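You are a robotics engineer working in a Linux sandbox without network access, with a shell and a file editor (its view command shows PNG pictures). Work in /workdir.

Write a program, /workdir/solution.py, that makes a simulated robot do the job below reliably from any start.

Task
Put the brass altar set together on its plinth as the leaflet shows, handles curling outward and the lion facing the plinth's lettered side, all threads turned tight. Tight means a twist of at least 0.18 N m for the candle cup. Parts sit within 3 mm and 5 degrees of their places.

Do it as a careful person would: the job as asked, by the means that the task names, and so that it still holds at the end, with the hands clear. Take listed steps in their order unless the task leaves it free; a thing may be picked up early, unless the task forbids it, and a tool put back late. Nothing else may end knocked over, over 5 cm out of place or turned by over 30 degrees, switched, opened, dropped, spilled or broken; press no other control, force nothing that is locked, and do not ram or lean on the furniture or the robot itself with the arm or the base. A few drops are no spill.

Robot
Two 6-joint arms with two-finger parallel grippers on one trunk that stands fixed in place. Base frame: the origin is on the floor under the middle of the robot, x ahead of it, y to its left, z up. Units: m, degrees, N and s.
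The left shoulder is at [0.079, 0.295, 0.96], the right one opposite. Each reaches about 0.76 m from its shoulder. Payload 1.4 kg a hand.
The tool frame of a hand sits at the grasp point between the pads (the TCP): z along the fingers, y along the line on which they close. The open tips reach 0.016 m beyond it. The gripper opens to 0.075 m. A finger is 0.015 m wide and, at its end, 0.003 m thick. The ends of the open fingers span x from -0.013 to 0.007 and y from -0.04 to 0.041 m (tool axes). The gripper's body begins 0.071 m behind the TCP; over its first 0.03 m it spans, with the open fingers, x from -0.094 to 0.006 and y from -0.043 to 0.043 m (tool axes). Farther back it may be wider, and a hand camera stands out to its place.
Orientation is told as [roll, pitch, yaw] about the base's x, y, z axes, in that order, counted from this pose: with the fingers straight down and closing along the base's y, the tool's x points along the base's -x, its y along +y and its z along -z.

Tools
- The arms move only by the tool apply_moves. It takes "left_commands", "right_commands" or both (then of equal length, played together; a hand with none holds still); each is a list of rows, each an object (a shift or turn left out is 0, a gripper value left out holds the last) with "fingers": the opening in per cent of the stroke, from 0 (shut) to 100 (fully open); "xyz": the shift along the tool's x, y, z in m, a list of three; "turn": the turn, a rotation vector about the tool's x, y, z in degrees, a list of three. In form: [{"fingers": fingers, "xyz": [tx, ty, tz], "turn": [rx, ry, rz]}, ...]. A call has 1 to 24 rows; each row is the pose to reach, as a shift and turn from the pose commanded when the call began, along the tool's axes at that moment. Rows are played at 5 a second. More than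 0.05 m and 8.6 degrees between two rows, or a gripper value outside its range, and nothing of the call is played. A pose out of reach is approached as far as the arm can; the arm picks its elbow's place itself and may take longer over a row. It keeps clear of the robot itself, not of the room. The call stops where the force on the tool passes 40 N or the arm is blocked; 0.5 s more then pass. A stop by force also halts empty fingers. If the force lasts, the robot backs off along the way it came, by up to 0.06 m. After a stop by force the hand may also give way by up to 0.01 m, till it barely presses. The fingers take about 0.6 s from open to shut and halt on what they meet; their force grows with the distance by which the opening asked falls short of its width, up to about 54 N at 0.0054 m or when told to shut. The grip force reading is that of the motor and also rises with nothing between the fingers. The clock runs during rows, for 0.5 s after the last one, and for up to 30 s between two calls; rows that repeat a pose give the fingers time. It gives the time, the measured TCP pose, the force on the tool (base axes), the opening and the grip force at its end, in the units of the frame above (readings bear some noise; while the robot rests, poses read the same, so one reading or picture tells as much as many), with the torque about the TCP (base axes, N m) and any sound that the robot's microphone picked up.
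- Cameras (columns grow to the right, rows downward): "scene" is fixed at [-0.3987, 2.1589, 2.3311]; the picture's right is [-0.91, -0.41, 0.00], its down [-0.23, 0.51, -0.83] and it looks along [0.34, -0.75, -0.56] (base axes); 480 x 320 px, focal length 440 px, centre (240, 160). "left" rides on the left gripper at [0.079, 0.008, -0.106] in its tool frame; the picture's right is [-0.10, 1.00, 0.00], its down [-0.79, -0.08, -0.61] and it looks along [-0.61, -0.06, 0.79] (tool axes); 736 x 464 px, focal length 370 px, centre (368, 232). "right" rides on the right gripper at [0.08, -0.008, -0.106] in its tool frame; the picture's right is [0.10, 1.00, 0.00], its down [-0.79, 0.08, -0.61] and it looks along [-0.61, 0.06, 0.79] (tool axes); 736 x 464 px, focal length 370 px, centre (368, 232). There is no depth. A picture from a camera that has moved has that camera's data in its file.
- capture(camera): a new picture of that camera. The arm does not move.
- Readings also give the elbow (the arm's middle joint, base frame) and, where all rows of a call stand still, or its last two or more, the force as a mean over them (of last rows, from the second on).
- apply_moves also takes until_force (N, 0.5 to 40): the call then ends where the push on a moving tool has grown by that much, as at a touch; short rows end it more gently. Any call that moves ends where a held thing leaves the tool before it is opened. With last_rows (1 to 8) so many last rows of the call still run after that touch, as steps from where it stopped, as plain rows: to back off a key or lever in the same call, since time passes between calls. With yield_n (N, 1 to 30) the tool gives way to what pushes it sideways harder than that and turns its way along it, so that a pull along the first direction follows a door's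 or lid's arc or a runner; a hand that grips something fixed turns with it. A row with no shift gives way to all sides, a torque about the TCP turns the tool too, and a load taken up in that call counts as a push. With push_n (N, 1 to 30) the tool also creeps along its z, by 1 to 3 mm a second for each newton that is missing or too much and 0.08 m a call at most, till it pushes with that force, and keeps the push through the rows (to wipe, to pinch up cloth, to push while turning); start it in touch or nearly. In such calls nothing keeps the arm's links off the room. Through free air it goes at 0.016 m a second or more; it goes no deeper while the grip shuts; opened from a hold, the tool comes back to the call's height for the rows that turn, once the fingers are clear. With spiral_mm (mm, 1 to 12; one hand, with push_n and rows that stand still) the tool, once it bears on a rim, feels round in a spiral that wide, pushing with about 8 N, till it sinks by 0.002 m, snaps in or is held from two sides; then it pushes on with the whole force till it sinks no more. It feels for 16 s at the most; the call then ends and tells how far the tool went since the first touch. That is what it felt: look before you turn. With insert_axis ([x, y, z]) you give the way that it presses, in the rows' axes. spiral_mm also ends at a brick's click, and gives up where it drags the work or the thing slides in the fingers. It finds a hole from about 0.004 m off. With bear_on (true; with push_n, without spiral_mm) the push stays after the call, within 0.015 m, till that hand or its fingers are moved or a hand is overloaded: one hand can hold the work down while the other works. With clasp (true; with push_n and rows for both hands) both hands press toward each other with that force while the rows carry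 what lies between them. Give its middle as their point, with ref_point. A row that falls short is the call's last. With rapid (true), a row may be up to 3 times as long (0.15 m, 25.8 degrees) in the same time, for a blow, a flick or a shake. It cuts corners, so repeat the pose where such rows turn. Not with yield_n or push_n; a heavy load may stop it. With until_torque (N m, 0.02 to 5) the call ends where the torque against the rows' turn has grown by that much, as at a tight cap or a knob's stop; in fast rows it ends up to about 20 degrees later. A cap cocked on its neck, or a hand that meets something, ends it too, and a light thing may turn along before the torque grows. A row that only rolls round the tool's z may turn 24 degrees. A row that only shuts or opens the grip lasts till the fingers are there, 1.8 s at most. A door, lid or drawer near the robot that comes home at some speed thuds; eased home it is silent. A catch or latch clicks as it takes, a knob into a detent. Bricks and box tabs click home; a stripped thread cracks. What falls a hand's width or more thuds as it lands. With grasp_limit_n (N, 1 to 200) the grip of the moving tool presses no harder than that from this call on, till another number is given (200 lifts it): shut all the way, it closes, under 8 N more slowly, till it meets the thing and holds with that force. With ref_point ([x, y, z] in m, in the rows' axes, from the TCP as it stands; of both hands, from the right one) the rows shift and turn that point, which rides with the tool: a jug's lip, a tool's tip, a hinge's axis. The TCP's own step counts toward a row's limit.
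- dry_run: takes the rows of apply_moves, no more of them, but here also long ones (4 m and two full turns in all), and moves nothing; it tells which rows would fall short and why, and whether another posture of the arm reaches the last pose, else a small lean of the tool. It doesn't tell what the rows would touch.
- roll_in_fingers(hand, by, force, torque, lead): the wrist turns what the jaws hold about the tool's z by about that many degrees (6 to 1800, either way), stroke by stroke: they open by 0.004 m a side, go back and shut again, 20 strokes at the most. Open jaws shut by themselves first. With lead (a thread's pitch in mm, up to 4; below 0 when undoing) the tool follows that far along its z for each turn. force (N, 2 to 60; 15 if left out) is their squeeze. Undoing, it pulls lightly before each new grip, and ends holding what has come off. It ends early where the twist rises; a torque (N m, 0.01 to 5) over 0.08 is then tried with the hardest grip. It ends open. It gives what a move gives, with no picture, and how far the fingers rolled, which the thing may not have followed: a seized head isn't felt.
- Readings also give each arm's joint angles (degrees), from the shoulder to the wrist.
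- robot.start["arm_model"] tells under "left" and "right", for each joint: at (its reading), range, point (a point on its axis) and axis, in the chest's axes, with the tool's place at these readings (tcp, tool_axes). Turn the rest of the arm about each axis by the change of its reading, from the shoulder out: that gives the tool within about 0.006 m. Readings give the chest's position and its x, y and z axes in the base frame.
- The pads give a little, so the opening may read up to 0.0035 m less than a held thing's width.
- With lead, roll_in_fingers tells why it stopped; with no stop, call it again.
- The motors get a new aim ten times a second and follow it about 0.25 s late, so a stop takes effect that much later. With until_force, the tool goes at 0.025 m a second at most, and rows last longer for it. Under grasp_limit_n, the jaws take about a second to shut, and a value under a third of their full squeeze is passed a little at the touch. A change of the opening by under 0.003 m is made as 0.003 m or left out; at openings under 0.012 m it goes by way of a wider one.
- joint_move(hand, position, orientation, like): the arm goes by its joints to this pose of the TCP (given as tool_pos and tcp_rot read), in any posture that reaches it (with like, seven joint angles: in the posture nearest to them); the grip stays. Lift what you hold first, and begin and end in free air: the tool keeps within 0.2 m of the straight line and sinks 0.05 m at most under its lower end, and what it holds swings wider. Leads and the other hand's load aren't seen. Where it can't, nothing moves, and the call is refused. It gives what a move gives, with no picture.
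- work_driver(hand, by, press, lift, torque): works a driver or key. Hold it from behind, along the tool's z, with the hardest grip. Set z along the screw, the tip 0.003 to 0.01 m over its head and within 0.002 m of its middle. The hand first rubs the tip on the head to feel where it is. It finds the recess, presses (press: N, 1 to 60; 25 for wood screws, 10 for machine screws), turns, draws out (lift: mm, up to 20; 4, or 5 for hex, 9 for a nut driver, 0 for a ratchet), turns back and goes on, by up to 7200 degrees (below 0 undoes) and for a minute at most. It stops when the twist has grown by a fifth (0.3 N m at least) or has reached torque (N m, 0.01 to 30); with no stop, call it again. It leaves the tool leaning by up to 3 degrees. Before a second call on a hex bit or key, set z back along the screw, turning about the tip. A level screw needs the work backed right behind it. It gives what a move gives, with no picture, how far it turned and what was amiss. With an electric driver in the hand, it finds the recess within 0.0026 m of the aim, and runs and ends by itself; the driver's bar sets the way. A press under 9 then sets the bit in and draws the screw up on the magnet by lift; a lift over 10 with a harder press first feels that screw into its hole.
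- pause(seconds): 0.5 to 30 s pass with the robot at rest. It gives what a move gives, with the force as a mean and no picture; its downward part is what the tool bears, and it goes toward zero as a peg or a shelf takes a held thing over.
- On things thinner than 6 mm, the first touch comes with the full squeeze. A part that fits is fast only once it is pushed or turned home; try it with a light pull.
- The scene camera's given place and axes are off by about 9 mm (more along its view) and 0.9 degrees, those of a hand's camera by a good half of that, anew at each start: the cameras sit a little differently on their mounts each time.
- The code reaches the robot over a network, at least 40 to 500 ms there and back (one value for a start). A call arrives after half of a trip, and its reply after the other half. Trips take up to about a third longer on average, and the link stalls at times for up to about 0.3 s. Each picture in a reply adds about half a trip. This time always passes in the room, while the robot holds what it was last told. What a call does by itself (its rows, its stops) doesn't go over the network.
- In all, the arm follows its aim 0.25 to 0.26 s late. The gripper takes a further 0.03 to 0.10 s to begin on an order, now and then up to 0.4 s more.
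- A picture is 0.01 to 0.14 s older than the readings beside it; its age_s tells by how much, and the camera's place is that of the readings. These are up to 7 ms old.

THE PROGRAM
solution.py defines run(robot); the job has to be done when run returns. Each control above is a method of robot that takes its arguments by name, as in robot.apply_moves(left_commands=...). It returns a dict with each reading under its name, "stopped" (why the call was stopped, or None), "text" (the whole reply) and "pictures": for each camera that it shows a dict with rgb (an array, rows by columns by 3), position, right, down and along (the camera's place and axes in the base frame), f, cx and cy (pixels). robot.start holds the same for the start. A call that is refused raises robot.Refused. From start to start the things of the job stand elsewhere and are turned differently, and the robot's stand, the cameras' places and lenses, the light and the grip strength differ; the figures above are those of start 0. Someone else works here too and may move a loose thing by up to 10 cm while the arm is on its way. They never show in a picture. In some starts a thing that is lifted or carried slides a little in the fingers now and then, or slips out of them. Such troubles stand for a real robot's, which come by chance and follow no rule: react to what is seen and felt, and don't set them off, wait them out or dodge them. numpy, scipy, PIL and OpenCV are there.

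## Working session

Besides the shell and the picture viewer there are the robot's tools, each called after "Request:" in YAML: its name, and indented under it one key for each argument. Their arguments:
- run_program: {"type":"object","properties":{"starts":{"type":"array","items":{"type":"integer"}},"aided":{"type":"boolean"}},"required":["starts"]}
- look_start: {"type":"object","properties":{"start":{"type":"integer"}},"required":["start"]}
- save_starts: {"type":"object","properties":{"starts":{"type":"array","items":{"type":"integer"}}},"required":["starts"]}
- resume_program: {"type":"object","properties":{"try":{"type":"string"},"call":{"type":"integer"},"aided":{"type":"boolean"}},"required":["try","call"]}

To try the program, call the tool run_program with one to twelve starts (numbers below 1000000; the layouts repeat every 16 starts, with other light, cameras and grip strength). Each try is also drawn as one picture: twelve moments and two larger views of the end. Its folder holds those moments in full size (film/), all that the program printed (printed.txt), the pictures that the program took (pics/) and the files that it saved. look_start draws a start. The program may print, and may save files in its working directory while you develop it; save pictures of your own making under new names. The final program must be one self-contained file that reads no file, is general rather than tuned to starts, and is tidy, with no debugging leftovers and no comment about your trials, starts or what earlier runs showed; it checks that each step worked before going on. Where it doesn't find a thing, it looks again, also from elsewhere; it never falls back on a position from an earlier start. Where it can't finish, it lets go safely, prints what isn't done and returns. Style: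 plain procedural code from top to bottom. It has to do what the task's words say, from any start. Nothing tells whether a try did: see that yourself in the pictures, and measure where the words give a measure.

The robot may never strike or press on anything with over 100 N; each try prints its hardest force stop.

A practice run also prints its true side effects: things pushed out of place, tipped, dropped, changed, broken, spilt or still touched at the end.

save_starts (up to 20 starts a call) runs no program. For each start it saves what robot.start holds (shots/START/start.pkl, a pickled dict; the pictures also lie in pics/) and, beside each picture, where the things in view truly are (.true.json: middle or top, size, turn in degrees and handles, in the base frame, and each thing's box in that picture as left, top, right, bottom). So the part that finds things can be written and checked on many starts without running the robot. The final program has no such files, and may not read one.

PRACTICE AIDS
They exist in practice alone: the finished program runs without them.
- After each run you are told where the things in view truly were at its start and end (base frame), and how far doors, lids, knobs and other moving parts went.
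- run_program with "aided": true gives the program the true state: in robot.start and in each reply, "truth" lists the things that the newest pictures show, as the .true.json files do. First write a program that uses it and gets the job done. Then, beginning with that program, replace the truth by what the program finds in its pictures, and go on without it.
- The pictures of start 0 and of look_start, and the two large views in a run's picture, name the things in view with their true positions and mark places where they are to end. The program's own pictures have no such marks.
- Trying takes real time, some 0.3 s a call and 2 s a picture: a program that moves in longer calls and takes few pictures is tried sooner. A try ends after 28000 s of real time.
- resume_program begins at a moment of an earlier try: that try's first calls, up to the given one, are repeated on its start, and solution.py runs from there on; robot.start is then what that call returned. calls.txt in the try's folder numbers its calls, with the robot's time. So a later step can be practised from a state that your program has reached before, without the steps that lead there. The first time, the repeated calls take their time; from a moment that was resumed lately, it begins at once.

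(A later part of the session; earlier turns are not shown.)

```bash
cd /workdir && cat tmp/tr.sh && grep -n -E "MOVE|SETB|seated\?|PLACED|SCREW|DRAW|SHORT|stopped|review|forget" runs/029_start34/trace.txt | cut -c1-260 | tail -70
```

```text
grep -v -e '  see' -e '  lower' -e '  try' -e sight -e '  lock' -e CK -e 'grasp error' -e closed -e watch -e stroke -e twist /workdir/runs/$1*/trace.txt | cut -c1-${2:-150}
289:[278 390 752] MOVE candlestick 1 right place 0.66 25.00 50.35 50.00
313:[315 450 844] seated? [-0.02 -0.57  1.91] 2.29
315:[320 455 859] PLACED candlestick 1 [0.8  0.93]
317:[320 455 860] MOVE candlestick 2 right place 1.16 24.00 70.09 70.00
342:[358 521 962] seated? [-0.11  0.57  1.32] 1.52
344:[363 526 973] PLACED candlestick 2 [0.92 0.82]
346:[363 526 974] MOVE drip pan 1 right place 0.28 23.80 35.66 35.00
378:[407 582 1060] seated? [ 1.   -0.28 -0.71] 0.77
380:[412 588 1072] PLACED drip pan 1 [1.06 0.32]
382:[412 588 1073] MOVE drip pan 2 right place 0.58 23.80 50.43 50.00
413:[456 644 1164] seated? [1.16 1.49 0.01] 0.79
415:[461 648 1175] PLACED drip pan 2 [0.71 0.47]
417:[461 648 1176] MOVE candle cup 1 right place 0.28 29.50 28.76 50.00
440:[495 698 1256] seated? [0.35 0.39 0.42] 0.28
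442:[500 703 1267] PLACED candle cup 1 [0.62 0.13]
444:[500 703 1267] SCREW right 148 40.00
445:[504 717 1278] SHORT , approached as far as the arm can: row 21 (row 21: joint 4 at its end (1 is at the shoulder); short by 0.007 m and 7.0 degrees)
446:[505 718 1279] SHORT , approached as far as the arm can: row 3 (row 3: joint 4 at its end (1 is at the shoulder); short by 0.005 m and 3.0 degrees)
447:[506 719 1280] SHORT , approached as far as the arm can: row 2 (row 2: joint 4 at its end (1 is at the shoulder); short by 0.004 m and 2.0 degrees)
448:[507 720 1281] SHORT , approached as far as the arm can: row 2 (row 2: joint 4 at its end (1 is at the shoulder); short by 0.006 m and 4.0 degrees)
449:[508 721 1282] SHORT , approached as far as the arm can: row 1 (row 1: joint 4 at its end (1 is at the shoulder); short by 0.005 m and 2.0 degrees)
450:[509 721 1282] SHORT , approached as far as the arm can: row 1 (row 1: joint 4 at its end (1 is at the shoulder); short by 0.005 m and 2.0 degrees)
454:[513 726 1295] SETBACK the candle cup 1 is not where it should be
479:[541 761 1350] review 11 censer 0.81/754 ash cup 0.94/44 handle 1 0.96/309 handle 2 0.97/274 lid 0.87/347 candlestick 1 0.91/530 candlestick 2 0.91/551 drip pan 1 0.98/282 drip pan 2 0.96/383 candle cup 1 0.83/81 candle cup 2 0.99/363 plinth 0.95/730 rings
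482:[541 761 1351] SCREW right 148 40.00
508:[599 906 1587] stopped stopped in row 3 (right hand): the torque grew by the amount asked; th
519:[612 916 1611] SCREWED candle cup 1 True 0.26
521:[612 916 1612] MOVE candle cup 2 left place 1.28 29.50 21.93 60.21
544:[648 960 1679] seated? [-0.13 -0.52 -0.27] 0.36
546:[653 964 1687] PLACED candle cup 2 [0.65 0.37]
548:[653 964 1688] SCREW left 156 30.00
549:[656 977 1697] SETBACK the left arm was stopped on its way: it fell short of its aim
551:[656 977 1697] SCREW left 156 30.00
552:[659 980 1699] SHORT , approached as far as the arm can: row 2 (row 2: joint 4 at its end (1 is at the shoulder); short by 0.008 m and 3.0 degrees)
553:[660 980 1699] SHORT , approached as far as the arm can: row 1 (row 1: joint 4 at its end (1 is at the shoulder); short by 0.004 m and 1.0 degrees)
554:[661 982 1700] SHORT , approached as far as the arm can: row 2 (row 2: joint 4 at its end (1 is at the shoulder); short by 0.005 m and 2.0 degrees)
555:[662 982 1700] SHORT , approached as far as the arm can: row 1 (row 1: joint 4 at its end (1 is at the shoulder); short by 0.003 m and 1.0 degrees)
557:[665 985 1704] SETBACK the left arm was stopped: it fell short of its aim
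559:[665 985 1704] SCREW left 156 40.00
561:[673 992 1713] SETBACK the left arm was stopped: it fell short of its aim
586:[700 1023 1763] review 10 censer 0.80/757 ash cup 0.92/48 handle 1 0.95/319 handle 2 0.98/307 lid 0.86/364 candlestick 1 0.89/441 candlestick 2 0.91/484 drip pan 1 0.99/283 drip pan 2 0.98/288 candle cup 1 0.80/131 candle cup 2 0.91/179 plinth 0.95/672 rin
588:[700 1023 1763] SCREW left 156 30.00
589:[703 1048 1779] SETBACK the left arm was stopped on its way: it fell short of its aim
591:[703 1048 1779] SCREW left 156 30.00
592:[706 1051 1781] SHORT , approached as far as the arm can: row 2 (row 2: joint 4 at its end (1 is at the shoulder); short by 0.007 m and 3.0 degrees)
593:[707 1052 1781] SHORT , approached as far as the arm can: row 2 (row 2: joint 4 at its end (1 is at the shoulder); short by 0.007 m and 3.0 degrees)
595:[712 1056 1786] SETBACK the left arm was stopped: it fell short of its aim
597:[712 1056 1786] SCREW left 156 30.00
598:[714 1058 1790] SETBACK the left arm was stopped on its way: it fell short of its aim
599:[717 1065 1794] SETBACK the left arm was stopped on its way: it fell short of its aim
624:[744 1091 1833] review 12 censer 0.82/686 ash cup 0.93/42 handle 1 0.99/369 handle 2 0.96/251 lid 0.87/395 candlestick 1 0.91/504 candlestick 2 0.91/550 drip pan 1 0.97/253 drip pan 2 0.97/253 candle cup 1 0.74/141 candle cup 2 0.84/119 plinth 0.97/746 rin
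626:[744 1091 1833] SCREW left 156 30.00
627:[747 1114 1847] SETBACK the left arm was stopped on its way: it fell short of its aim
629:[747 1114 1847] SCREW left 156 30.00
630:[750 1117 1850] SHORT , approached as far as the arm can: row 2 (row 2: joint 4 at its end (1 is at the shoulder); short by 0.006 m and 2.0 degrees)
631:[751 1118 1850] SHORT , approached as far as the arm can: row 2 (row 2: joint 4 at its end (1 is at the shoulder); short by 0.005 m and 2.0 degrees)
633:[756 1122 1855] SETBACK the left arm was stopped: it fell short of its aim
654:[779 1147 1894] review 8 censer 0.77/572 ash cup 0.89/59 handle 1 0.97/189 handle 2 0.95/352 lid 0.90/141 candlestick 1 0.89/441 candlestick 2 0.80/309 drip pan 1 0.99/353 drip pan 2 0.99/285 candle cup 1 0.86/212 candle cup 2 0.89/174 plinth 0.97/571 ring
656:[779 1147 1894] SCREW left 156 30.00
657:[782 1166 1905] SETBACK the left arm was stopped on its way: it fell short of its aim
659:[782 1166 1905] SCREW left 156 30.00
660:[785 1169 1908] SHORT , approached as far as the arm can: row 3 (row 3: joint 4 at its end (1 is at the shoulder); short by 0.006 m and 2.0 degrees)
661:[786 1170 1908] SHORT , approached as far as the arm can: row 1 (row 1: joint 4 at its end (1 is at the shoulder); short by 0.003 m and 1.0 degrees)
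662:[787 1171 1909] SHORT , approached as far as the arm can: row 1 (row 1: joint 4 at its end (1 is at the shoulder); short by 0.004 m and 2.0 degrees)
663:[788 1172 1909] SHORT , approached as far as the arm can: row 1 (row 1: joint 4 at its end (1 is at the shoulder); short by 0.003 m and 2.0 degrees)
664:[789 1172 1910] SHORT , approached as far as the arm can: row 1 (row 1: joint 4 at its end (1 is at the shoulder); short by 0.003 m and 1.0 degrees)
666:[791 1174 1913] SETBACK the left arm was stopped: it fell short of its aim
668:[791 1174 1913] SCREW left 156 30.00
669:[793 1176 1916] SETBACK the left arm was stopped on its way: it fell short of its aim
670:[796 1183 1921] SETBACK the left arm was stopped on its way: it fell short of its aim
```

```bash
cd /workdir && cat dev/p7_plan.py
```

```text
# ---------------------------------------------------------------- grasps and plans

BACK_OFF = 0.055
REGRASP_COST, HANDOVER_COST = 1.0, 1.6
CUP_WIDTH = 0.0295
DRAW = 0.036


def about_axis(step=15, span=360):
    return turn("z", np.arange(0, span, step))


# For each kind of part, in mm: the point between the pads, frames whose y the fingers may close along, the width
# there (None for a bent stem), the places (x, z) on the pads that may take it, and a cost for grips that hold less well.
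SIDEWAYS = turn("z", np.array([90, 270]))
GRIPS = {
    "censer": [((0, 0, 88), about_axis(), 57, [(0, 7)], 0)],
    "ash cup": [((0, 0, 40), np.eye(4), 58, [(0, 12), (3.5, 14)], 0), ((0, 0, 18), np.eye(4), 45, [(0, 7)], 0.1)],
    "handle": [((0.1, 0, 23), SIDEWAYS, None, [(0, 12), (4, 14)], 0.05), ((-2, 0, 36), SIDEWAYS, None, [(0, 12)], 0.1),
               ((-5, 0, 44), SIDEWAYS, None, [(0, 12)], 0.1), ((-6.3, 0, 52), SIDEWAYS, None, [(0, 12), (4, 14)], 0.05),
               ((-6, 0, 56), about_axis(180), 14, [(0, 8)], 0), ((-1, 0, 32), about_axis(180), 14, [(0, 8)], 0.05),
               ((8, 0, 78), about_axis(180), 15, [(0, 9)], 0.2)],
    "lid": [((0, -2, 53), SIDEWAYS, 20, [(0, 5)], 0), ((0, 0, 9.5), about_axis(), 58, [(2.5, 11.5)], 0.1)],
    "candlestick": [((0, 0, 83), about_axis(span=90), 15.6, [(0, 7)], 0), ((0, 0, 102), about_axis(span=90), 24, [(0, 7)], 0.45),
                    ((0, 0, 57), about_axis(span=90), 25, [(0, 7)], 0.25)],
    "drip pan": [((0, 0, 10), np.eye(4), 23.8, [(0, 11), (3, 13)], 0), ((0, 0, 6.5), np.eye(4), 72, [(0, 9)], 1.0)],
    "candle cup": [((0, 0, 25), np.eye(4), 29.5, [(0, 7), (2, 11)], 0), ((0, 0, 18.5), turn("x", 90), 37, [(0, 8), (0, 18)], 0.6)],
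}


def opening_for(width):
    return min(STROKE, width + (0.016 if width > 0.012 else 0.008))


def snug(kind, centre, tools):
    """Tool poses on a bent stem, turned and shifted as the closing fingers align it, and their widths in mm."""
    T = centre @ turn("y", np.arange(-22, 23, 2))[:, None] @ tools
    x, y, z = np.moveaxis(apply(inverse(T), MODELS[kind]["p"]) / MM, -1, 0)
    back, front, inner = (np.interp(z, *np.array(FINGER)[:, [0, k]].T) for k in (1, 2, 3))
    plus, minus = (np.where((x > back) & (x < front) & (z < 16), k * y - inner, 0).max(-1) for k in (1, -1))
    best = (plus + minus).argmin(0), np.arange(len(tools))
    T, widths = T[best] @ shift(y=(plus - minus)[best] / 2 * MM), np.round((plus + minus)[best])
    return T[widths < 10.5], widths[widths < 10.5]


def grasps_of(kind):
    """Tool poses in a part's frame at which the hand clears it, with their widths and costs."""
    model, grasps = MODELS[kind], []
    if "grasps" in model:
        return model["grasps"]
    pitches = turn("y", np.arange(0, 181, 5 if kind in ("ash cup", "drip pan", "candle cup") else 10))
    for point, frames, nominal, spots, cost in GRIPS[kind]:
        for x, z in spots:
            centre, T = shift(*np.array(point) * MM), combine(frames, pitches, about_axis(180), shift(-x * MM, 0, -z * MM))
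            T, widths = (centre @ T, np.full(len(T), nominal)) if nominal else snug(kind, centre, T)
            for width in np.unique(widths):
                some, wide = T[widths == width], opening_for(width * MM)
                for opening, back, least in ((width * MM, 0, -1.6), (wide, 0, 0.8), (wide, 0.012, 0.8), (wide, 0.03, 0.8)):
                    points, radii, extra = hand_spheres(opening)
                    room = model_distance(model, apply(some @ shift(z=-back), points).reshape(-1, 3))
                    some = some[(room.reshape(-1, len(radii)) - radii - 0.5 * extra * (least > 0)).min(1) > least * MM]
                extra = 0.04 * max(0, z - 10) + (0 if nominal else 0.08 * max(0, width - 7))
                grasps += [(grasp, width * MM, cost + extra) for grasp in some]
    model["grasps"] = [np.array(column) for column in zip(*grasps)]
    return model["grasps"]


def stance_costs(hand, tools, widths, name, lift):
    """What it costs a hand to come to each of the tool poses from behind, and to leave it upward."""
    costs = np.full(len(tools), np.inf)
    index = np.nonzero(solve_joints(hand, tools)[1] > 3)[0]
    T = tools[index]
    q, margin = solve_joints(hand, np.stack([T, T @ shift(z=-0.02), T @ shift(z=-BACK_OFF), shift(z=lift) @ T], 1))
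    for width in np.unique(widths[index]):
        chosen = np.nonzero((widths[index] == width) & (margin.min(1) > 3))[0]
        for k in np.array_split(chosen, len(chosen) // 300 + 1) if len(chosen) else []:
            room = clearance(hand, q[k].reshape(-1, 6), opening_for(width), None, [name], False).reshape(-1, 4).min(1)
            cost = 1.5 * np.exp((3 - margin[k].min(1)) / 5) + 1.5 * np.exp(-np.maximum(room, -0.002) / 0.0015)
            costs[index[k]] = np.where(room > -0.0005, cost, np.inf)
    return costs


def station_costs(name, poses, grasps, lift):
    """The cost of holding a part at each pose, for each of its like turns, each hand and each grasp."""
    tools, widths, costs = grasps
    like = symmetries(PARTS[name])
    result = np.full((len(poses), len(like), 2, len(tools)), np.inf)
    T = like[:, None] @ tools
    usable = np.nonzero(apply(poses[0] @ T, [(0.085, 0, -0.118), (-0.044, 0, -0.15)])[..., 2].min(-1) > table_height() + 0.018)
    T = (poses[:, None] @ T[usable]).reshape(-1, 4, 4)
    for side, hand in enumerate(SIDES):
        cost = stance_costs(hand, T, np.tile(widths[usable[1]], len(poses)), name, lift)
        result[:, usable[0], side, usable[1]] = cost.reshape(len(poses), -1) + costs[usable[1]]
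    return result.reshape(len(poses), len(like), -1)


def free_spots(name, count=9):
    """Roomy places on the table, within easy reach, to put a part down on."""
    model = MODELS[PARTS[name]]
    radius = np.linalg.norm((model["hull"] - model["centre"])[:, :None if lean(world(name)) > 30 else 2], axis=1).max()
    spots = np.c_[CELLS[::4, ::4].reshape(-1, 2), np.full(CELLS[::4, ::4, 0].size, table_height())]
    spots = spots[(inside_table(spots) > radius + 0.025) & (np.abs(spots[:, 1]) < 0.52)]
    skins = np.vstack([apply(world(body), FRAMES[body]["model"]["skin"][::2]) for body in obstacles() if body != name])
    room = cKDTree(skins[:, :2]).query(spots[:, :2])[0] - radius
    reach = np.array([np.linalg.norm(spots[:, :2] - shoulder(hand)[:2, 3], axis=1) for hand in SIDES])
    worth = np.minimum(room, 0.05) - 0.35 * np.abs(reach.min(0) - 0.4) - 0.08 * reach.max(0)
    chosen = []
    for k in np.argsort(-worth):
        if len(chosen) < count and room[k] > 0.012 and all(np.linalg.norm(spots[k] - spot) > 0.08 for spot in chosen):
            chosen.append(spots[k])
    return chosen


def nearest_rest(name):
    like, up = symmetries(PARTS[name])[:, :3, :3], world(name)[2, :3]
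    return max(MODELS[PARTS[name]]["rests"], key=lambda rest: (like @ rest[2, :3] @ up).max())


def with_regrasps(ends, table):
    """Least costs between each grip and the ends by way of putting the part down and taking it anew, and where."""
    costs = ends
    for _ in range(3):
        through = table + REGRASP_COST + (table + costs).min(1, keepdims=True)
        costs = np.minimum(ends, through.min(0))
    return through.min(0), through.argmin(0)


def meeting(name, grips):
    """A pose in the air at which the left and the right hand can both hold a part by these (grasp, width)."""
    a, b = grips[0][0][:3, 2], grips[1][0][:3, 2]
    y = unit(b - a)
    x = unit(np.cross(y, grips[0][0][:3, :2] @ [1, 0.37]))
    middle = pose(np.array([x, y, np.cross(x, y)]).T, (grips[0][0] + grips[1][0])[:3, 3] / 2)
    places = shift(*np.meshgrid([0.34, 0.42, 0.5], [-0.15, 0, 0.12], table_height() + np.array([0.14, 0.21, 0.28])))
    places, slants = places.reshape(-1, 4, 4), np.arange(-50, 51, 25)
    poses = combine(places[inside_table(places[:, :3, 3]) > 0.03], turn("z", slants), turn("x", slants),
                    turn("y", np.arange(0, 360, 20)), inverse(middle))
    costs = 2 * (apply(poses, middle[None, :3, 3])[:, 0, 2] - table_height())
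    for hand, (grasp, _) in zip(SIDES, grips):
        margin = solve_joints(hand, poses @ grasp)[1]
        poses, costs = poses[margin > 6], (costs + 0.3 * ramp(margin, 30, 6))[margin > 6]
    poses, costs = poses[np.argsort(costs)[:150]], np.sort(costs)[:150]
    for hand, (grasp, width) in zip(SIDES, grips):
        k = np.isfinite(costs)
        costs[k] += stance_costs(hand, poses[k] @ grasp, np.full(k.sum(), width), name, 0.01)
    for k in np.argsort(costs)[:6]:
        arms = [arm_spheres(hand, solve_joints(hand, poses[k] @ grasp)[0][None], opening_for(width))
                for hand, (grasp, width) in zip(SIDES, grips)]
        room = room_from_things(apply(poses[k], coarse_skin(PARTS[name])), 0.0, [b for b in obstacles() if b != name]).min()
        if costs[k] < 2 and room > 0.025 and room_between_arms(*arms[0], *arms[1]).min() > 0:
            return poses[k]
    return None


def best_handover(name, grasps, before, after, bound):
    """The cheapest way to pass a part between the hands: giver's grip, taker's grip and grasp, and the part's pose."""
    tools, widths, _ = grasps
    count, like = len(tools), symmetries(PARTS[name])[::1 + FOLDS[PARTS[name]] // 12]
    total = before[:, None] + after + HANDOVER_COST
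    total[:count, :count] = total[count:, count:] = np.inf
    givers, takers = np.nonzero(total < bound)
    tried = 0
    for k in np.argsort(total[givers, takers])[:6000]:
        giver, taker = givers[k] % count, takers[k] % count
        turned = like @ tools[taker]
        turned = turned[turned[:, :3, 2] @ tools[giver][:3, 2] < 0.3]
        if not len(turned):
            continue
        (mine, r, e), (theirs, s, f) = (hand_spheres(opening_for(widths[n])) for n in (giver, taker))
        apart = np.linalg.norm(apply(turned, theirs)[:, :, None] - apply(tools[giver], mine), axis=3)
        room = (apart - (r + e) - (s + f)[:, None]).min((1, 2))
        if room.max() > 0.004:
            grips = [(tools[giver], widths[giver]), (turned[room.argmax()], widths[taker])]
            T, tried = meeting(name, grips if givers[k] < count else grips[::-1]), tried + 1
            if T is not None:
                return givers[k], takers[k], grips[1][0], T
            if tried > 60:
                break
    return None


def goal_of(name):
    return world(PLACES[name][0]) @ PLACES[name][1]


def taking_costs(name):
    """The cost of each grip on a part as it lies; grips that have failed cost more."""
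    costs = station_costs(name, world(name)[None], grasps_of(PARTS[name]), 0.025)[0]
    tools = grasps_of(PARTS[name])[0]
    for failed, hand, grasp in STATE["failures"]:
        near = (np.abs(tools - grasp)[:, :3, 3].max(1) < 0.012) & (np.abs(tools - grasp)[:, :3, :3].max((1, 2)) < 0.4)
        costs = costs + 0.4 * (failed == name) * np.concatenate([near & (side == hand) for side in SIDES])
    return costs


def plan(name, start=None):
    """The first move of the cheapest way to bring a part to its place: who takes it how, and where to.

    With start, the costs of taking it, the first move only sets it down at a better spot."""
    kind, holder, like, aside = PARTS[name], FRAMES[name]["parent"], symmetries(PARTS[name]), start is not None
    grasps = grasps_of(kind)
    if holder in SIDES:
        extra = (inverse(FRAMES[name]["rel"]), ARMS[holder]["width"], 0.0)
        grasps = [np.concatenate([column, [value]]) for column, value in zip(grasps, extra)]
        start = np.full((1, 2 * len(grasps[0])), np.inf)
        start[0, len(grasps[0]) * (1 + (holder == "right")) - 1] = 0
    elif not aside:
        start = taking_costs(name)
    count = len(grasps[0])
    narrow = (grasps[0], grasps[1] - 0.003 * (grasps[1] < 0.012), grasps[2])
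    goal = station_costs(name, goal_of(name)[None], narrow, PLACES[name][2] + 0.015)[0]
    goal = goal + np.tile(0.3 * np.abs(lean(grasps[0]) - 145) / 45, 2)
    ends, handover, through = goal.min(0), None, np.full(2 * count, np.inf)
    if aside or (start.min(0) + ends).min() > REGRASP_COST + 0.4:
        rests = [rest for rest in MODELS[kind]["rests"] if lean(rest) < 1 and kind != "handle" or rest is nearest_rest(name)]
        poses = [combine(shift(*np.transpose(free_spots(name))), headings(kind, rest, 20)) for rest in rests]
        stations = np.concatenate([station_costs(name, some, grasps, 0.025) for some in poses])
        poses, table = np.concatenate(poses), stations.min(1)
        through, spot = with_regrasps(ends, table)
        before, after = np.minimum(start.min(0), with_regrasps(start.min(0), table)[0]), np.minimum(ends, through)
        handover = best_handover(name, grasps, before, after, (start.min(0) + (through if aside else after)).min())
        if handover:
            ends = np.where(np.arange(2 * count) == handover[0], HANDOVER_COST + after[handover[1]], np.inf)
            through, spot = with_regrasps(ends, table)
    ends = ends + (np.inf if aside else 0)
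    total = start.min(0) + np.minimum(ends, through)
    n = total.argmin()
    turned = like[start[:, n].argmin()]
    move = dict(cost=total[n], grip=grip_of(grasps, n, turned))
    if through[n] < ends[n]:
        return dict(move, to="table", pose=poses[spot[n]] @ like[stations[spot[n], :, n].argmin()] @ inverse(turned))
    if handover:
        taker = dict(grip_of(grasps, handover[1], turned), grasp=turned @ handover[2])
        return dict(move, to="other hand", pose=handover[3] @ inverse(turned), taker=taker)
    return dict(move, to="place", pose=goal_of(name) @ like[goal[:, n].argmin()] @ inverse(turned))


def grip_of(grasps, n, turned):
    side, k = divmod(n, len(grasps[0]))
    return dict(hand=list(SIDES)[side], grasp=turned @ grasps[0][k], width=grasps[1][k], listed=grasps[0][k])


def plan_ahead(name, earlier):
    """A move that fetches a part which the earlier parts, once in place, would put out of reach; or None.

    Its cost is infinite where the part can be taken neither now nor then."""
    now, frames = taking_costs(name), snapshot()
    for part in earlier:
        put(part, goal_of(part), PLACES[part][0])
    later = taking_costs(name).min()
    FRAMES.update({"former " + part: frames[part] for part in earlier})
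    move = plan(name, now) if later > now.min() + 0.7 else None
    for part in earlier:
        del FRAMES["former " + part]
    roll_back(frames)
    if not np.isfinite(min(now.min(), later)):
        return dict(cost=np.inf)
    return move if move and np.isfinite(move["cost"]) else None


def drawing_stroke(name):
    """A hand, its pose with shut fingers on top of a low part, and the shift that draws it to a handier place."""
    model, W, best = MODELS[PARTS[name]], world(name), (np.inf, None, None, None)
    centre, (points, radii, _) = apply(W, model["centre"]), hand_spheres(0)
    others, rolls = [body for body in obstacles() if body != name], FOLDS[PARTS[name]] > 4 and abs(W[2, 2]) < 0.5
    for hand in SIDES if centre[2] < table_height() + 0.022 else ():
        for azimuth in heading(centre - shoulder(hand)[:3, 3]) + np.arange(-90, 91, 15):
            tilt, roll, past = (x.ravel() for x in np.meshgrid(np.arange(25, 76, 5), np.arange(-105, 106, 15), [12, 18, 24]))
            tools = shift(*centre) @ turn("z", azimuth) @ shift(x=past * MM) @ leaning(0, tilt, roll) @ shift(z=-0.016)
            near = np.nonzero(solve_joints(hand, shift(z=0.02) @ tools)[1] > 3)[0]
            tools, costs = tools[near], (0.02 * tilt - 0.04 * past)[near]
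            for _ in range(45):
                gaps = model_distance(model, apply(inverse(W) @ tools, points).reshape(-1, 3)).reshape(-1, len(radii)) - radii
                tools[gaps.min(1) < 0, 2, 3] += MM
            pull = apply(turn("z", azimuth), [-DRAW, 0, 0])
            there = shift(*pull) @ W
            q, margin = solve_joints(hand, np.array([shift(z=0.02), shift(z=-0.005), shift(*pull - 0.005 * UP)]) @ tools[:, None])
            good = (margin.min(1) > 2) & (gaps.min(1) < 1.5 * MM) & (points[gaps.argmin(1), 2] > -0.02)
            good[good] = clearance(hand, q[good].reshape(-1, 6), 0, None, [name], False).reshape(-1, 3).min(1) > 0
            skin = apply(there, model["skin"])
            if good.any() and room_from_things(skin, 0.0, others, False).min() > 0.003 and inside_table(skin).min() > 0.02:
                k = np.nonzero(good)[0][costs[good].argmin()]
                cost = costs[k] + min(station_costs(name, there[None], grasps_of(PARTS[name]), 0.025).min(), 2) \
                    + 30 * min(np.linalg.norm((there - shoulder(side))[:2, 3]) for side in SIDES) \
                    + 2 * rolls * abs(np.sin(2 * np.radians(azimuth - heading(W[:, 2]))))
                best = min(best, (cost, hand, tools[k], pull), key=lambda stroke: stroke[0])
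    return best[1:]


def seated(name):
    return name in FRAMES and FRAMES[name]["parent"] == PLACES[name][0]


def pair_off():
    """Of two like loose parts, the one farther along the plinth's x goes to the place on that side."""
    for first in [name for name in PARTS if name.endswith("1")]:
        second = first[:-1] + "2"
        if all(name in FRAMES and FRAMES[name]["parent"] == "table" for name in (first, second)):
            if (inverse(world("plinth")) @ (world(first) - world(second)))[0, 3] < 0:
                FRAMES[first], FRAMES[second] = FRAMES[second], FRAMES[first]


def best_stroke(name):
    """A hand and its poses, from a cup's foot, along the longest clockwise stroke that it can make on that cup."""
    best, foot = (-np.inf, None, None), shift(*goal_of(name)[:3, 3])
    for hand in SIDES:
        azimuths = heading((foot - shoulder(hand))[:3, 3]) + np.arange(128, -129, -4)
        for tilt in range(0, 81, 10):
            tools = shift(z=0.0275) @ leaning(azimuths, tilt) @ shift(z=-0.007)
            q, margin = solve_joints(hand, foot @ tools)
            free = (margin > 7) & (clearance(hand, q, opening_for(CUP_WIDTH), None, [name], False) > 0.002)
            for first, last in np.nonzero(np.diff(np.r_[0, free, 0]))[0].reshape(-1, 2):
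                worth = min(4 * (last - first), 190) - 0.5 * tilt
                best = max(best, (worth, hand, tools[first:last]), key=lambda stroke: stroke[0])
    return best[1:]


def watching_pose(hand, target, tools):
    """Where a hand's camera sees a target point well, across the other hand's view and clear of its tool poses."""
    worker, lens = other(hand), FRAMES[hand + " camera"]["rel"][:3, 3]
    there, sizes = arm_spheres(worker, solve_joints(worker, tools)[0], STROKE, carried(worker))
    turns = leaning(*np.meshgrid(np.arange(0, 360, 15), np.arange(0, 91, 15), np.arange(-90, 91, 30)))
    poses = combine(shift(*target), turns, pose(p=-lens - np.outer([0.21, 0.25, 0.3, 0.36], [-0.36, 0, 0.93])))
    q, margin = solve_joints(hand, poses)
    poses, q = poses[margin > 10], q[margin > 10]
    rays = apply(poses, lens[None])[:, 0] - target
    costs = 1.2 * (unit(rays) @ unit(apply(tools[0], FRAMES[worker + " camera"]["rel"][:3, 3]) - target)) ** 2
    costs += 4 * np.linalg.norm(rays, axis=1) + 1.5 * np.maximum(0.45 - unit(rays)[:, 2], 0)
    sight = target + unit(rays)[:, None] * np.arange(0.04, 0.2, 0.01)[:, None]
    room = np.minimum(room_from_things(sight, 0.0, [name for name in obstacles() if name not in PLINTH], False),
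                      room_between(sight, 0.0, there[0], sizes))
    costs, tried = costs + 1.2 * ramp(room.min(1), 0.02, -0.005), 0
    for k in np.argsort(costs)[:400]:
        points, radii = arm_spheres(hand, q[k][None], ARMS[hand]["opening"])
        if room_between_arms(points, radii, there, sizes).min() > 0.02 \
                and clearance(hand, q[k][None], ARMS[hand]["opening"], mind_other=False)[0] > 0.02:
            trace("  watch", costs[k], np.linalg.norm(rays[k]), unit(rays[k]), room[k].min())  # DEV
            tried += 1
            if find_path(hand, poses[k]) is not None:
                return poses[k]
            if tried > 5:
                break
    return None
```

```bash
cd /workdir && cat dev/p3_frames.py; cat dev/devtools.py; ls runs/029_start34 | head -30; sed -n 545,560p runs/029_start34/trace.txt | cut -c1-300
```

```text
# ---------------------------------------------------------------- the scene: a tree of frames

SIDES = {"left": 1, "right": -1}
FRAMES = {}
STATE = {}


class Setback(Exception):
    """A step went wrong in a way that another look and another try may mend."""


class Lost(Setback):
    """A thing is not where it was thought to be."""

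    def __init__(self, name, how):
        super().__init__("the %s %s" % (name, how))
        self.name = name


def add_frame(name, parent, rel, kind=None):
    FRAMES[name] = dict(parent=parent, rel=rel, drift=np.zeros(6), kind=kind, model=MODELS.get(kind))


def lineage(name):
    return [] if name is None else [name] + lineage(FRAMES[name]["parent"])


def world(name):
    return np.eye(4) if name is None else world(FRAMES[name]["parent"]) @ FRAMES[name]["rel"]


def put(name, T, parent=None):
    """Give a frame the world pose T; from now on it rides on the parent."""
    FRAMES[name].update(parent=parent, rel=inverse(world(parent)) @ T, drift=np.zeros(6))


def nudge(name, x):
    """Shift a frame along, and turn it in place about, its parent's axes. For a hand or arm, x corrects joints."""
    frame = FRAMES[name]
    frame["drift"] = frame["drift"] + x
    frame["rel"] = pose(from_twist(x)[:3, :3] @ frame["rel"][:3, :3], frame["rel"][:3, 3] + x[:3])


def spread(x, y, z, rx, ry, rz):
    """The covariance of a pose from its spreads in mm and degrees."""
    return np.diag(np.r_[np.array([x, y, z]) * MM, np.radians([rx, ry, rz])] ** 2)


def bodies():
    return [name for name, frame in FRAMES.items() if frame["model"] is not None]


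def obstacles():
    return [name for name in bodies() if lineage(name)[-1] not in SIDES]


def own_parts(hand):
    return [hand + " " + kind for kind in ("finger +", "finger -", "palm")]


def held(hand):
    return next((name for name in bodies() if FRAMES[name]["parent"] == hand and name not in own_parts(hand)), None)


def table_height():
    return world("table")[2, 3]


# ---------------------------------------------------------------- the arms

LIMITS = np.array([[-148, 173], [-88, 118], [30, 175], [-88, 88], [2, 178], [-118, 118]])
UPPER_ARM, FOREARM = 0.264, np.array([0.245, 0.06])
HOME = np.array([0, 7, 102, 71, 90, 0])
FINGERS_DOWN = turn("y", 180)
STROKE = 0.075
ARMS = {}


def other(hand):
    return "right" if hand == "left" else "left"


def shoulder(hand):
    return STATE["chest"] @ shift(0.06, 0.3 * SIDES[hand])


def joint_frames(hand, q):
    """The frames of the six joints and of the tool."""
    side, q = SIDES[hand], np.moveaxis(q, -1, 0)
    frames = [ARMS[hand]["offset"] @ shoulder(hand) @ turn("z", -side * q[0])]
    for link in (shift(0.02) @ turn("y", q[1]), shift(z=UPPER_ARM) @ turn("y", q[2] - 90),
                 shift(FOREARM[0], 0, FOREARM[1]) @ turn("y", q[3]), shift(0.074) @ turn("z", side * (q[4] - 90)),
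                 turn("x", -side * q[5]), shift(0.1663, 0, -0.044) @ turn("y", 90)):
        frames.append(frames[-1] @ link)
    return frames


def joint_levers(hand, frames, points):
    """How points on the tool move as each joint turns (points x 3 x 6)."""
    side = SIDES[hand]
    return np.stack([np.cross(sign * T[:3, k], points - T[:3, 3])
                     for T, k, sign in zip(frames, (2, 1, 1, 1, 2, 0), (-side, 1, 1, 1, side, -side))], -1)


def joint_angles(hand, T):
    """The joint angles of an arm without errors for tool poses."""
    side, T = SIDES[hand], inverse(shoulder(hand)) @ T
    wrist = T[..., :3, 3] - 0.1663 * T[..., :3, 2] - 0.044 * T[..., :3, 0]
    swing = np.arctan2(wrist[..., 1], wrist[..., 0])
    c, s = np.cos(swing)[..., None], np.sin(swing)[..., None]
    ahead, across = c * T[..., 0, :3] + s * T[..., 1, :3], c * T[..., 1, :3] - s * T[..., 0, :3]
    yaw, pitch = np.arcsin(np.clip(across[..., 2], -1, 1)), np.arctan2(-T[..., 2, 2], ahead[..., 2])
    out = np.hypot(wrist[..., 0], wrist[..., 1]) - 0.02 - 0.074 * np.cos(pitch)
    high = wrist[..., 2] + 0.074 * np.sin(pitch)
    a, b, c = UPPER_ARM, np.hypot(*FOREARM), np.hypot(out, high)
    raised = np.arctan2(out, high) - np.arccos(np.clip((a * a + c * c - b * b) / (2 * a * c), -1, 1))
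    bent = np.arccos(np.clip((c * c - a * a - b * b) / (2 * a * b), -1, 1)) + np.arctan2(*FOREARM[::-1])
    return np.degrees(np.stack([-side * swing, raised, bent, pitch - raised - bent + np.pi / 2, np.pi / 2 + side * yaw,
                                -side * np.arctan2(across[..., 0], across[..., 1])], -1))


def solve_joints(hand, T):
    """The joint angles for tool poses, and the degrees left to the nearest limit, as read and as the arm truly is."""
    q = joint_angles(hand, inverse(ARMS[hand]["offset"]) @ T)
    both = np.array([q - joint_errors(hand), joint_angles(hand, T)])
    return q, np.minimum(both - LIMITS[:, 0], LIMITS[:, 1] - both).min((0, -1))


def leaning(azimuth, tilt, roll=0):
    """Fingers tilted from straight down toward an azimuth, then rolled."""
    return turn("z", azimuth) @ turn("y", -np.asarray(tilt)) @ FINGERS_DOWN @ turn("z", roll)


def joint_errors(hand):
    """What calibration found for the arm, and the correction for where the hand works now."""
    return np.degrees(FRAMES[hand + " arm"]["drift"] + FRAMES[hand]["drift"])


def joints(hand):
    return ARMS[hand]["read"] + joint_errors(hand)


def stage(readings):
    """Set the hands' frames from their joint readings and openings.

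    An arm's joint errors come with an offset that leaves the tool's place right at the home posture."""
    for hand, (q, opening) in readings.items():
        arm, errors = ARMS[hand], np.degrees(FRAMES[hand + " arm"]["drift"])
        tools = joint_frames(hand, np.array([HOME, HOME + errors]))[-1]
        arm.update(read=q, opening=opening, offset=pose(p=(tools[0] - tools[1])[:3, 3]))
        arm["links"] = joint_frames(hand, joints(hand))
        FRAMES[hand]["rel"] = arm["links"][-1]
        FRAMES[hand + " finger +"]["rel"] = shift(y=opening / 2)
        FRAMES[hand + " finger -"]["rel"] = shift(y=-opening / 2)


def snapshot():
    return {name: dict(frame) for name, frame in FRAMES.items()}


def roll_back(frames):
    FRAMES.update({name: dict(frame) for name, frame in frames.items()})
    stage(STATE["readings"])


def read_pose(reply, hand):
    R = Rotation.from_euler("xyz", reply[hand + "_tcp_rot"], degrees=True).as_matrix()
    return pose(R, reply[hand + "_tool_pos"]) @ FINGERS_DOWN


def camera_pose(picture):
    axes = np.array([picture["right"], picture["down"], picture["along"]]).T
    return pose(Rotation.from_matrix(axes).as_matrix(), picture["position"])


def note_pose(hand, T):
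    ARMS[hand]["pose"] = T
    STATE["readings"] = {**STATE["readings"], hand: (joint_angles(hand, T), STATE["reply"][hand + "_opening"])}
    stage(STATE["readings"])


def take_readings(reply):
    STATE["reply"] = reply
    for hand in SIDES:
        note_pose(hand, read_pose(reply, hand))


def set_up_arms(robot):
    start = robot.start
    axes = Rotation.from_matrix(np.array(start["chest axes"]).T).as_matrix()
    STATE.update(robot=robot, chest=pose(axes, start["chest position"]), readings={}, balks=0)
    for hand in SIDES:
        picture = start["pictures"][hand]
        ARMS[hand] = dict(lens=np.array([picture["f"], picture["cx"] - 0.5, picture["cy"] - 0.5]), offset=np.eye(4),
                          mount=inverse(read_pose(start, hand)) @ camera_pose(picture))
        for name in (hand, hand + " arm"):
            add_frame(name, None, np.eye(4))
        add_frame(hand + " camera", hand, ARMS[hand]["mount"])
        for name in own_parts(hand):
            add_frame(name, hand, np.eye(4), name[len(hand) + 1:])
    add_frame("table", None, shift(z=STATE["chest"][2, 3] - 0.22))
    take_readings(start)
"""dev-only helpers"""
import pickle, time, os, sys
import numpy as np, cv2
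cv2.setNumThreads(1)
np.set_printoptions(precision=2,suppress=True,linewidth=200)
LOG=dict(f=None,t0=time.time(),n=0,t=0,echo=False)
def trace(*a):
    a=[('%.2f'%x if isinstance(x,(float,np.floating)) else x) for x in a]
    if LOG['echo']: return print('[%.1f]'%(time.time()-LOG['t0']),*a)
    if LOG['f'] is None: LOG['f']=open('trace.txt','w')
    print('[%d %.0f %.0f]'%(LOG['n'],LOG['t'],time.time()-LOG['t0']),*a,file=LOG['f'],flush=True)
class Spy:
    def __init__(s,robot): s.r=robot; s.start=robot.start; s.Refused=robot.Refused
    def __getattr__(s,k):
        def f(**kw):
            LOG['n']+=1; r=getattr(s.r,k)(**kw); LOG['t']=r.get('time',LOG['t']); LOG['last']=r
            if k!='capture' and 'left_ft_force' in r:
                if 'c' not in LOG: LOG['c']=open('calls.log','w')
                h='right' if 'right_commands' in kw or kw.get('hand')=='right' else 'left'
                print(LOG['n'],h,len(kw.get(h+'_commands',[])),*[r[h+x] for x in('_ft_force','_ft_torque','_joint angles','_opening')],(r['stopped'] or '')[:60],file=LOG['c'],flush=True)
            return r
        return f
def snap(views,focus,G):
    """overlay pictures, upright"""
    if LOG['echo']: return
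    os.makedirs('snaps',exist_ok=True); c0=time.process_time()
    for k,v in enumerate(G['each'](views)):
        im=v['rgb'][:,:,::-1].copy()
        for n in G['known']()+G['PLINTH']:
            l=G['outline'](v,n,4)
            if l:
                for u,o in zip(l['u'],l['outer']): cv2.circle(im,tuple(np.int32(u*16)),12,(255,255,0) if o else (255,0,255),-1,cv2.LINE_AA,4)
        im=im[::-1,::-1].copy(); cv2.putText(im,'%d %s'%(LOG['n'],focus),(5,455),0,0.7,(0,0,255),2)
        cv2.imwrite('snaps/%04d%s.jpg'%(LOG['n'],'abcdefghijklmnop'[k]),im)
def checkpoint(tag,G):
    if LOG['echo']: return
    os.makedirs('ck',exist_ok=True)
    F={n:{k:x for k,x in f.items() if k!='model'} for n,f in G['FRAMES'].items()}
    S={k:x for k,x in G['STATE'].items() if k not in('robot','reply')}
    pickle.dump((F,G['ARMS'],S,LOG['n']),open('ck/%04d.pkl'%LOG['n'],'wb')); trace('CK',tag)
def load_ck(path,G):
    F,A,S,n,*rest=pickle.load(open(path,'rb')); G['FRAMES'].clear()
    for k,f in F.items(): G['FRAMES'][k]=dict(f,model=G['MODELS'].get(f['kind']))
    G['ARMS'].update(A); G['STATE'].update(dict(balks=0),**S); LOG['n']=n; return rest
def resumed(robot,G):
    if not robot.start['time']>0.5: return False
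    load_ck(open('/workdir/tmp/resume.txt').read().strip(),G); G['STATE']['robot']=robot; G['take_readings'](robot.start); [a.pop('aimed',None) for a in G['ARMS'].values()]; return True
def dump(views,focus,wide,G):
    if LOG['echo']: return
    os.makedirs('obs',exist_ok=True)
    F={n:{k:x for k,x in f.items() if k!='model'} for n,f in G['FRAMES'].items()}
    S={k:x for k,x in G['STATE'].items() if k not in('robot','reply')}
    pickle.dump((F,G['ARMS'],S,LOG['n'],[(cv2.imencode('.png',v['rgb'])[1],v['hand'],v['readings']) for v in views],focus,wide),open('obs/%04d.pkl'%LOG['n'],'wb'))
def experiment(G):
    if not os.path.exists('/workdir/tmp/exp_on'): return False
    exec(open('/workdir/tmp/exp.py').read(),G); return True
calls.log
calls.txt
ck
film
film.png
obs
pics
printed.txt
snaps
solution.py
trace.txt
[653 964 1687]   see [1.46 1.46] censer 0.83/100 ash cup 0.75/9 handle 2 0.79/26 lid 0.69/29 candlestick 2 0.87/59 drip pan 2 0.90/170 candle cup 2 0.74/108 plinth 0.97/159 rings 0.70/20 [ 0.5   0.    0.21 -0.16  0.24  0.33] [-0.09  0.32  0.17  0.17  0.33 -0.22] [ 0.09 -0.13 -0.09 -0.    0.05  0.14]
[653 964 1687] PLACED candle cup 2 [0.65 0.37]
[653 964 1687] CK candle cup 2
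[653 964 1688] SCREW left 156 30.00
[656 977 1697] SETBACK the left arm was stopped on its way: it fell short of its aim
[656 977 1697] CK candle cup 2
[656 977 1697] SCREW left 156 30.00
[659 980 1699] SHORT , approached as far as the arm can: row 2 (row 2: joint 4 at its end (1 is at the shoulder); short by 0.008 m and 3.0 degrees)
[660 980 1699] SHORT , approached as far as the arm can: row 1 (row 1: joint 4 at its end (1 is at the shoulder); short by 0.004 m and 1.0 degrees)
[661 982 1700] SHORT , approached as far as the arm can: row 2 (row 2: joint 4 at its end (1 is at the shoulder); short by 0.005 m and 2.0 degrees)
[662 982 1700] SHORT , approached as far as the arm can: row 1 (row 1: joint 4 at its end (1 is at the shoulder); short by 0.003 m and 1.0 degrees)
[664 983 1702]   see [1.62 1.62] handle 2 0.93/56 candlestick 2 0.87/28 drip pan 2 0.90/121 candle cup 2 0.96/81 plinth 0.91/29 [ 0.03  0.37  0.13 -0.3  -0.08  0.07] [0.12 0.1  0.09 0.01 0.09 0.01]
[665 985 1704] SETBACK the left arm was stopped: it fell short of its aim
[665 985 1704] CK candle cup 2
[665 985 1704] SCREW left 156 40.00
[672 991 1711]   see [1.54 1.51] handle 2 0.96/67 candlestick 2 0.88/30 drip pan 2 0.90/119 candle cup 2 0.89/86 [ 0.02  0.31  0.12 -0.14 -0.14  0.07] [ 0.09  0.07 -0.03 -0.05 -0.03  0.03]
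```

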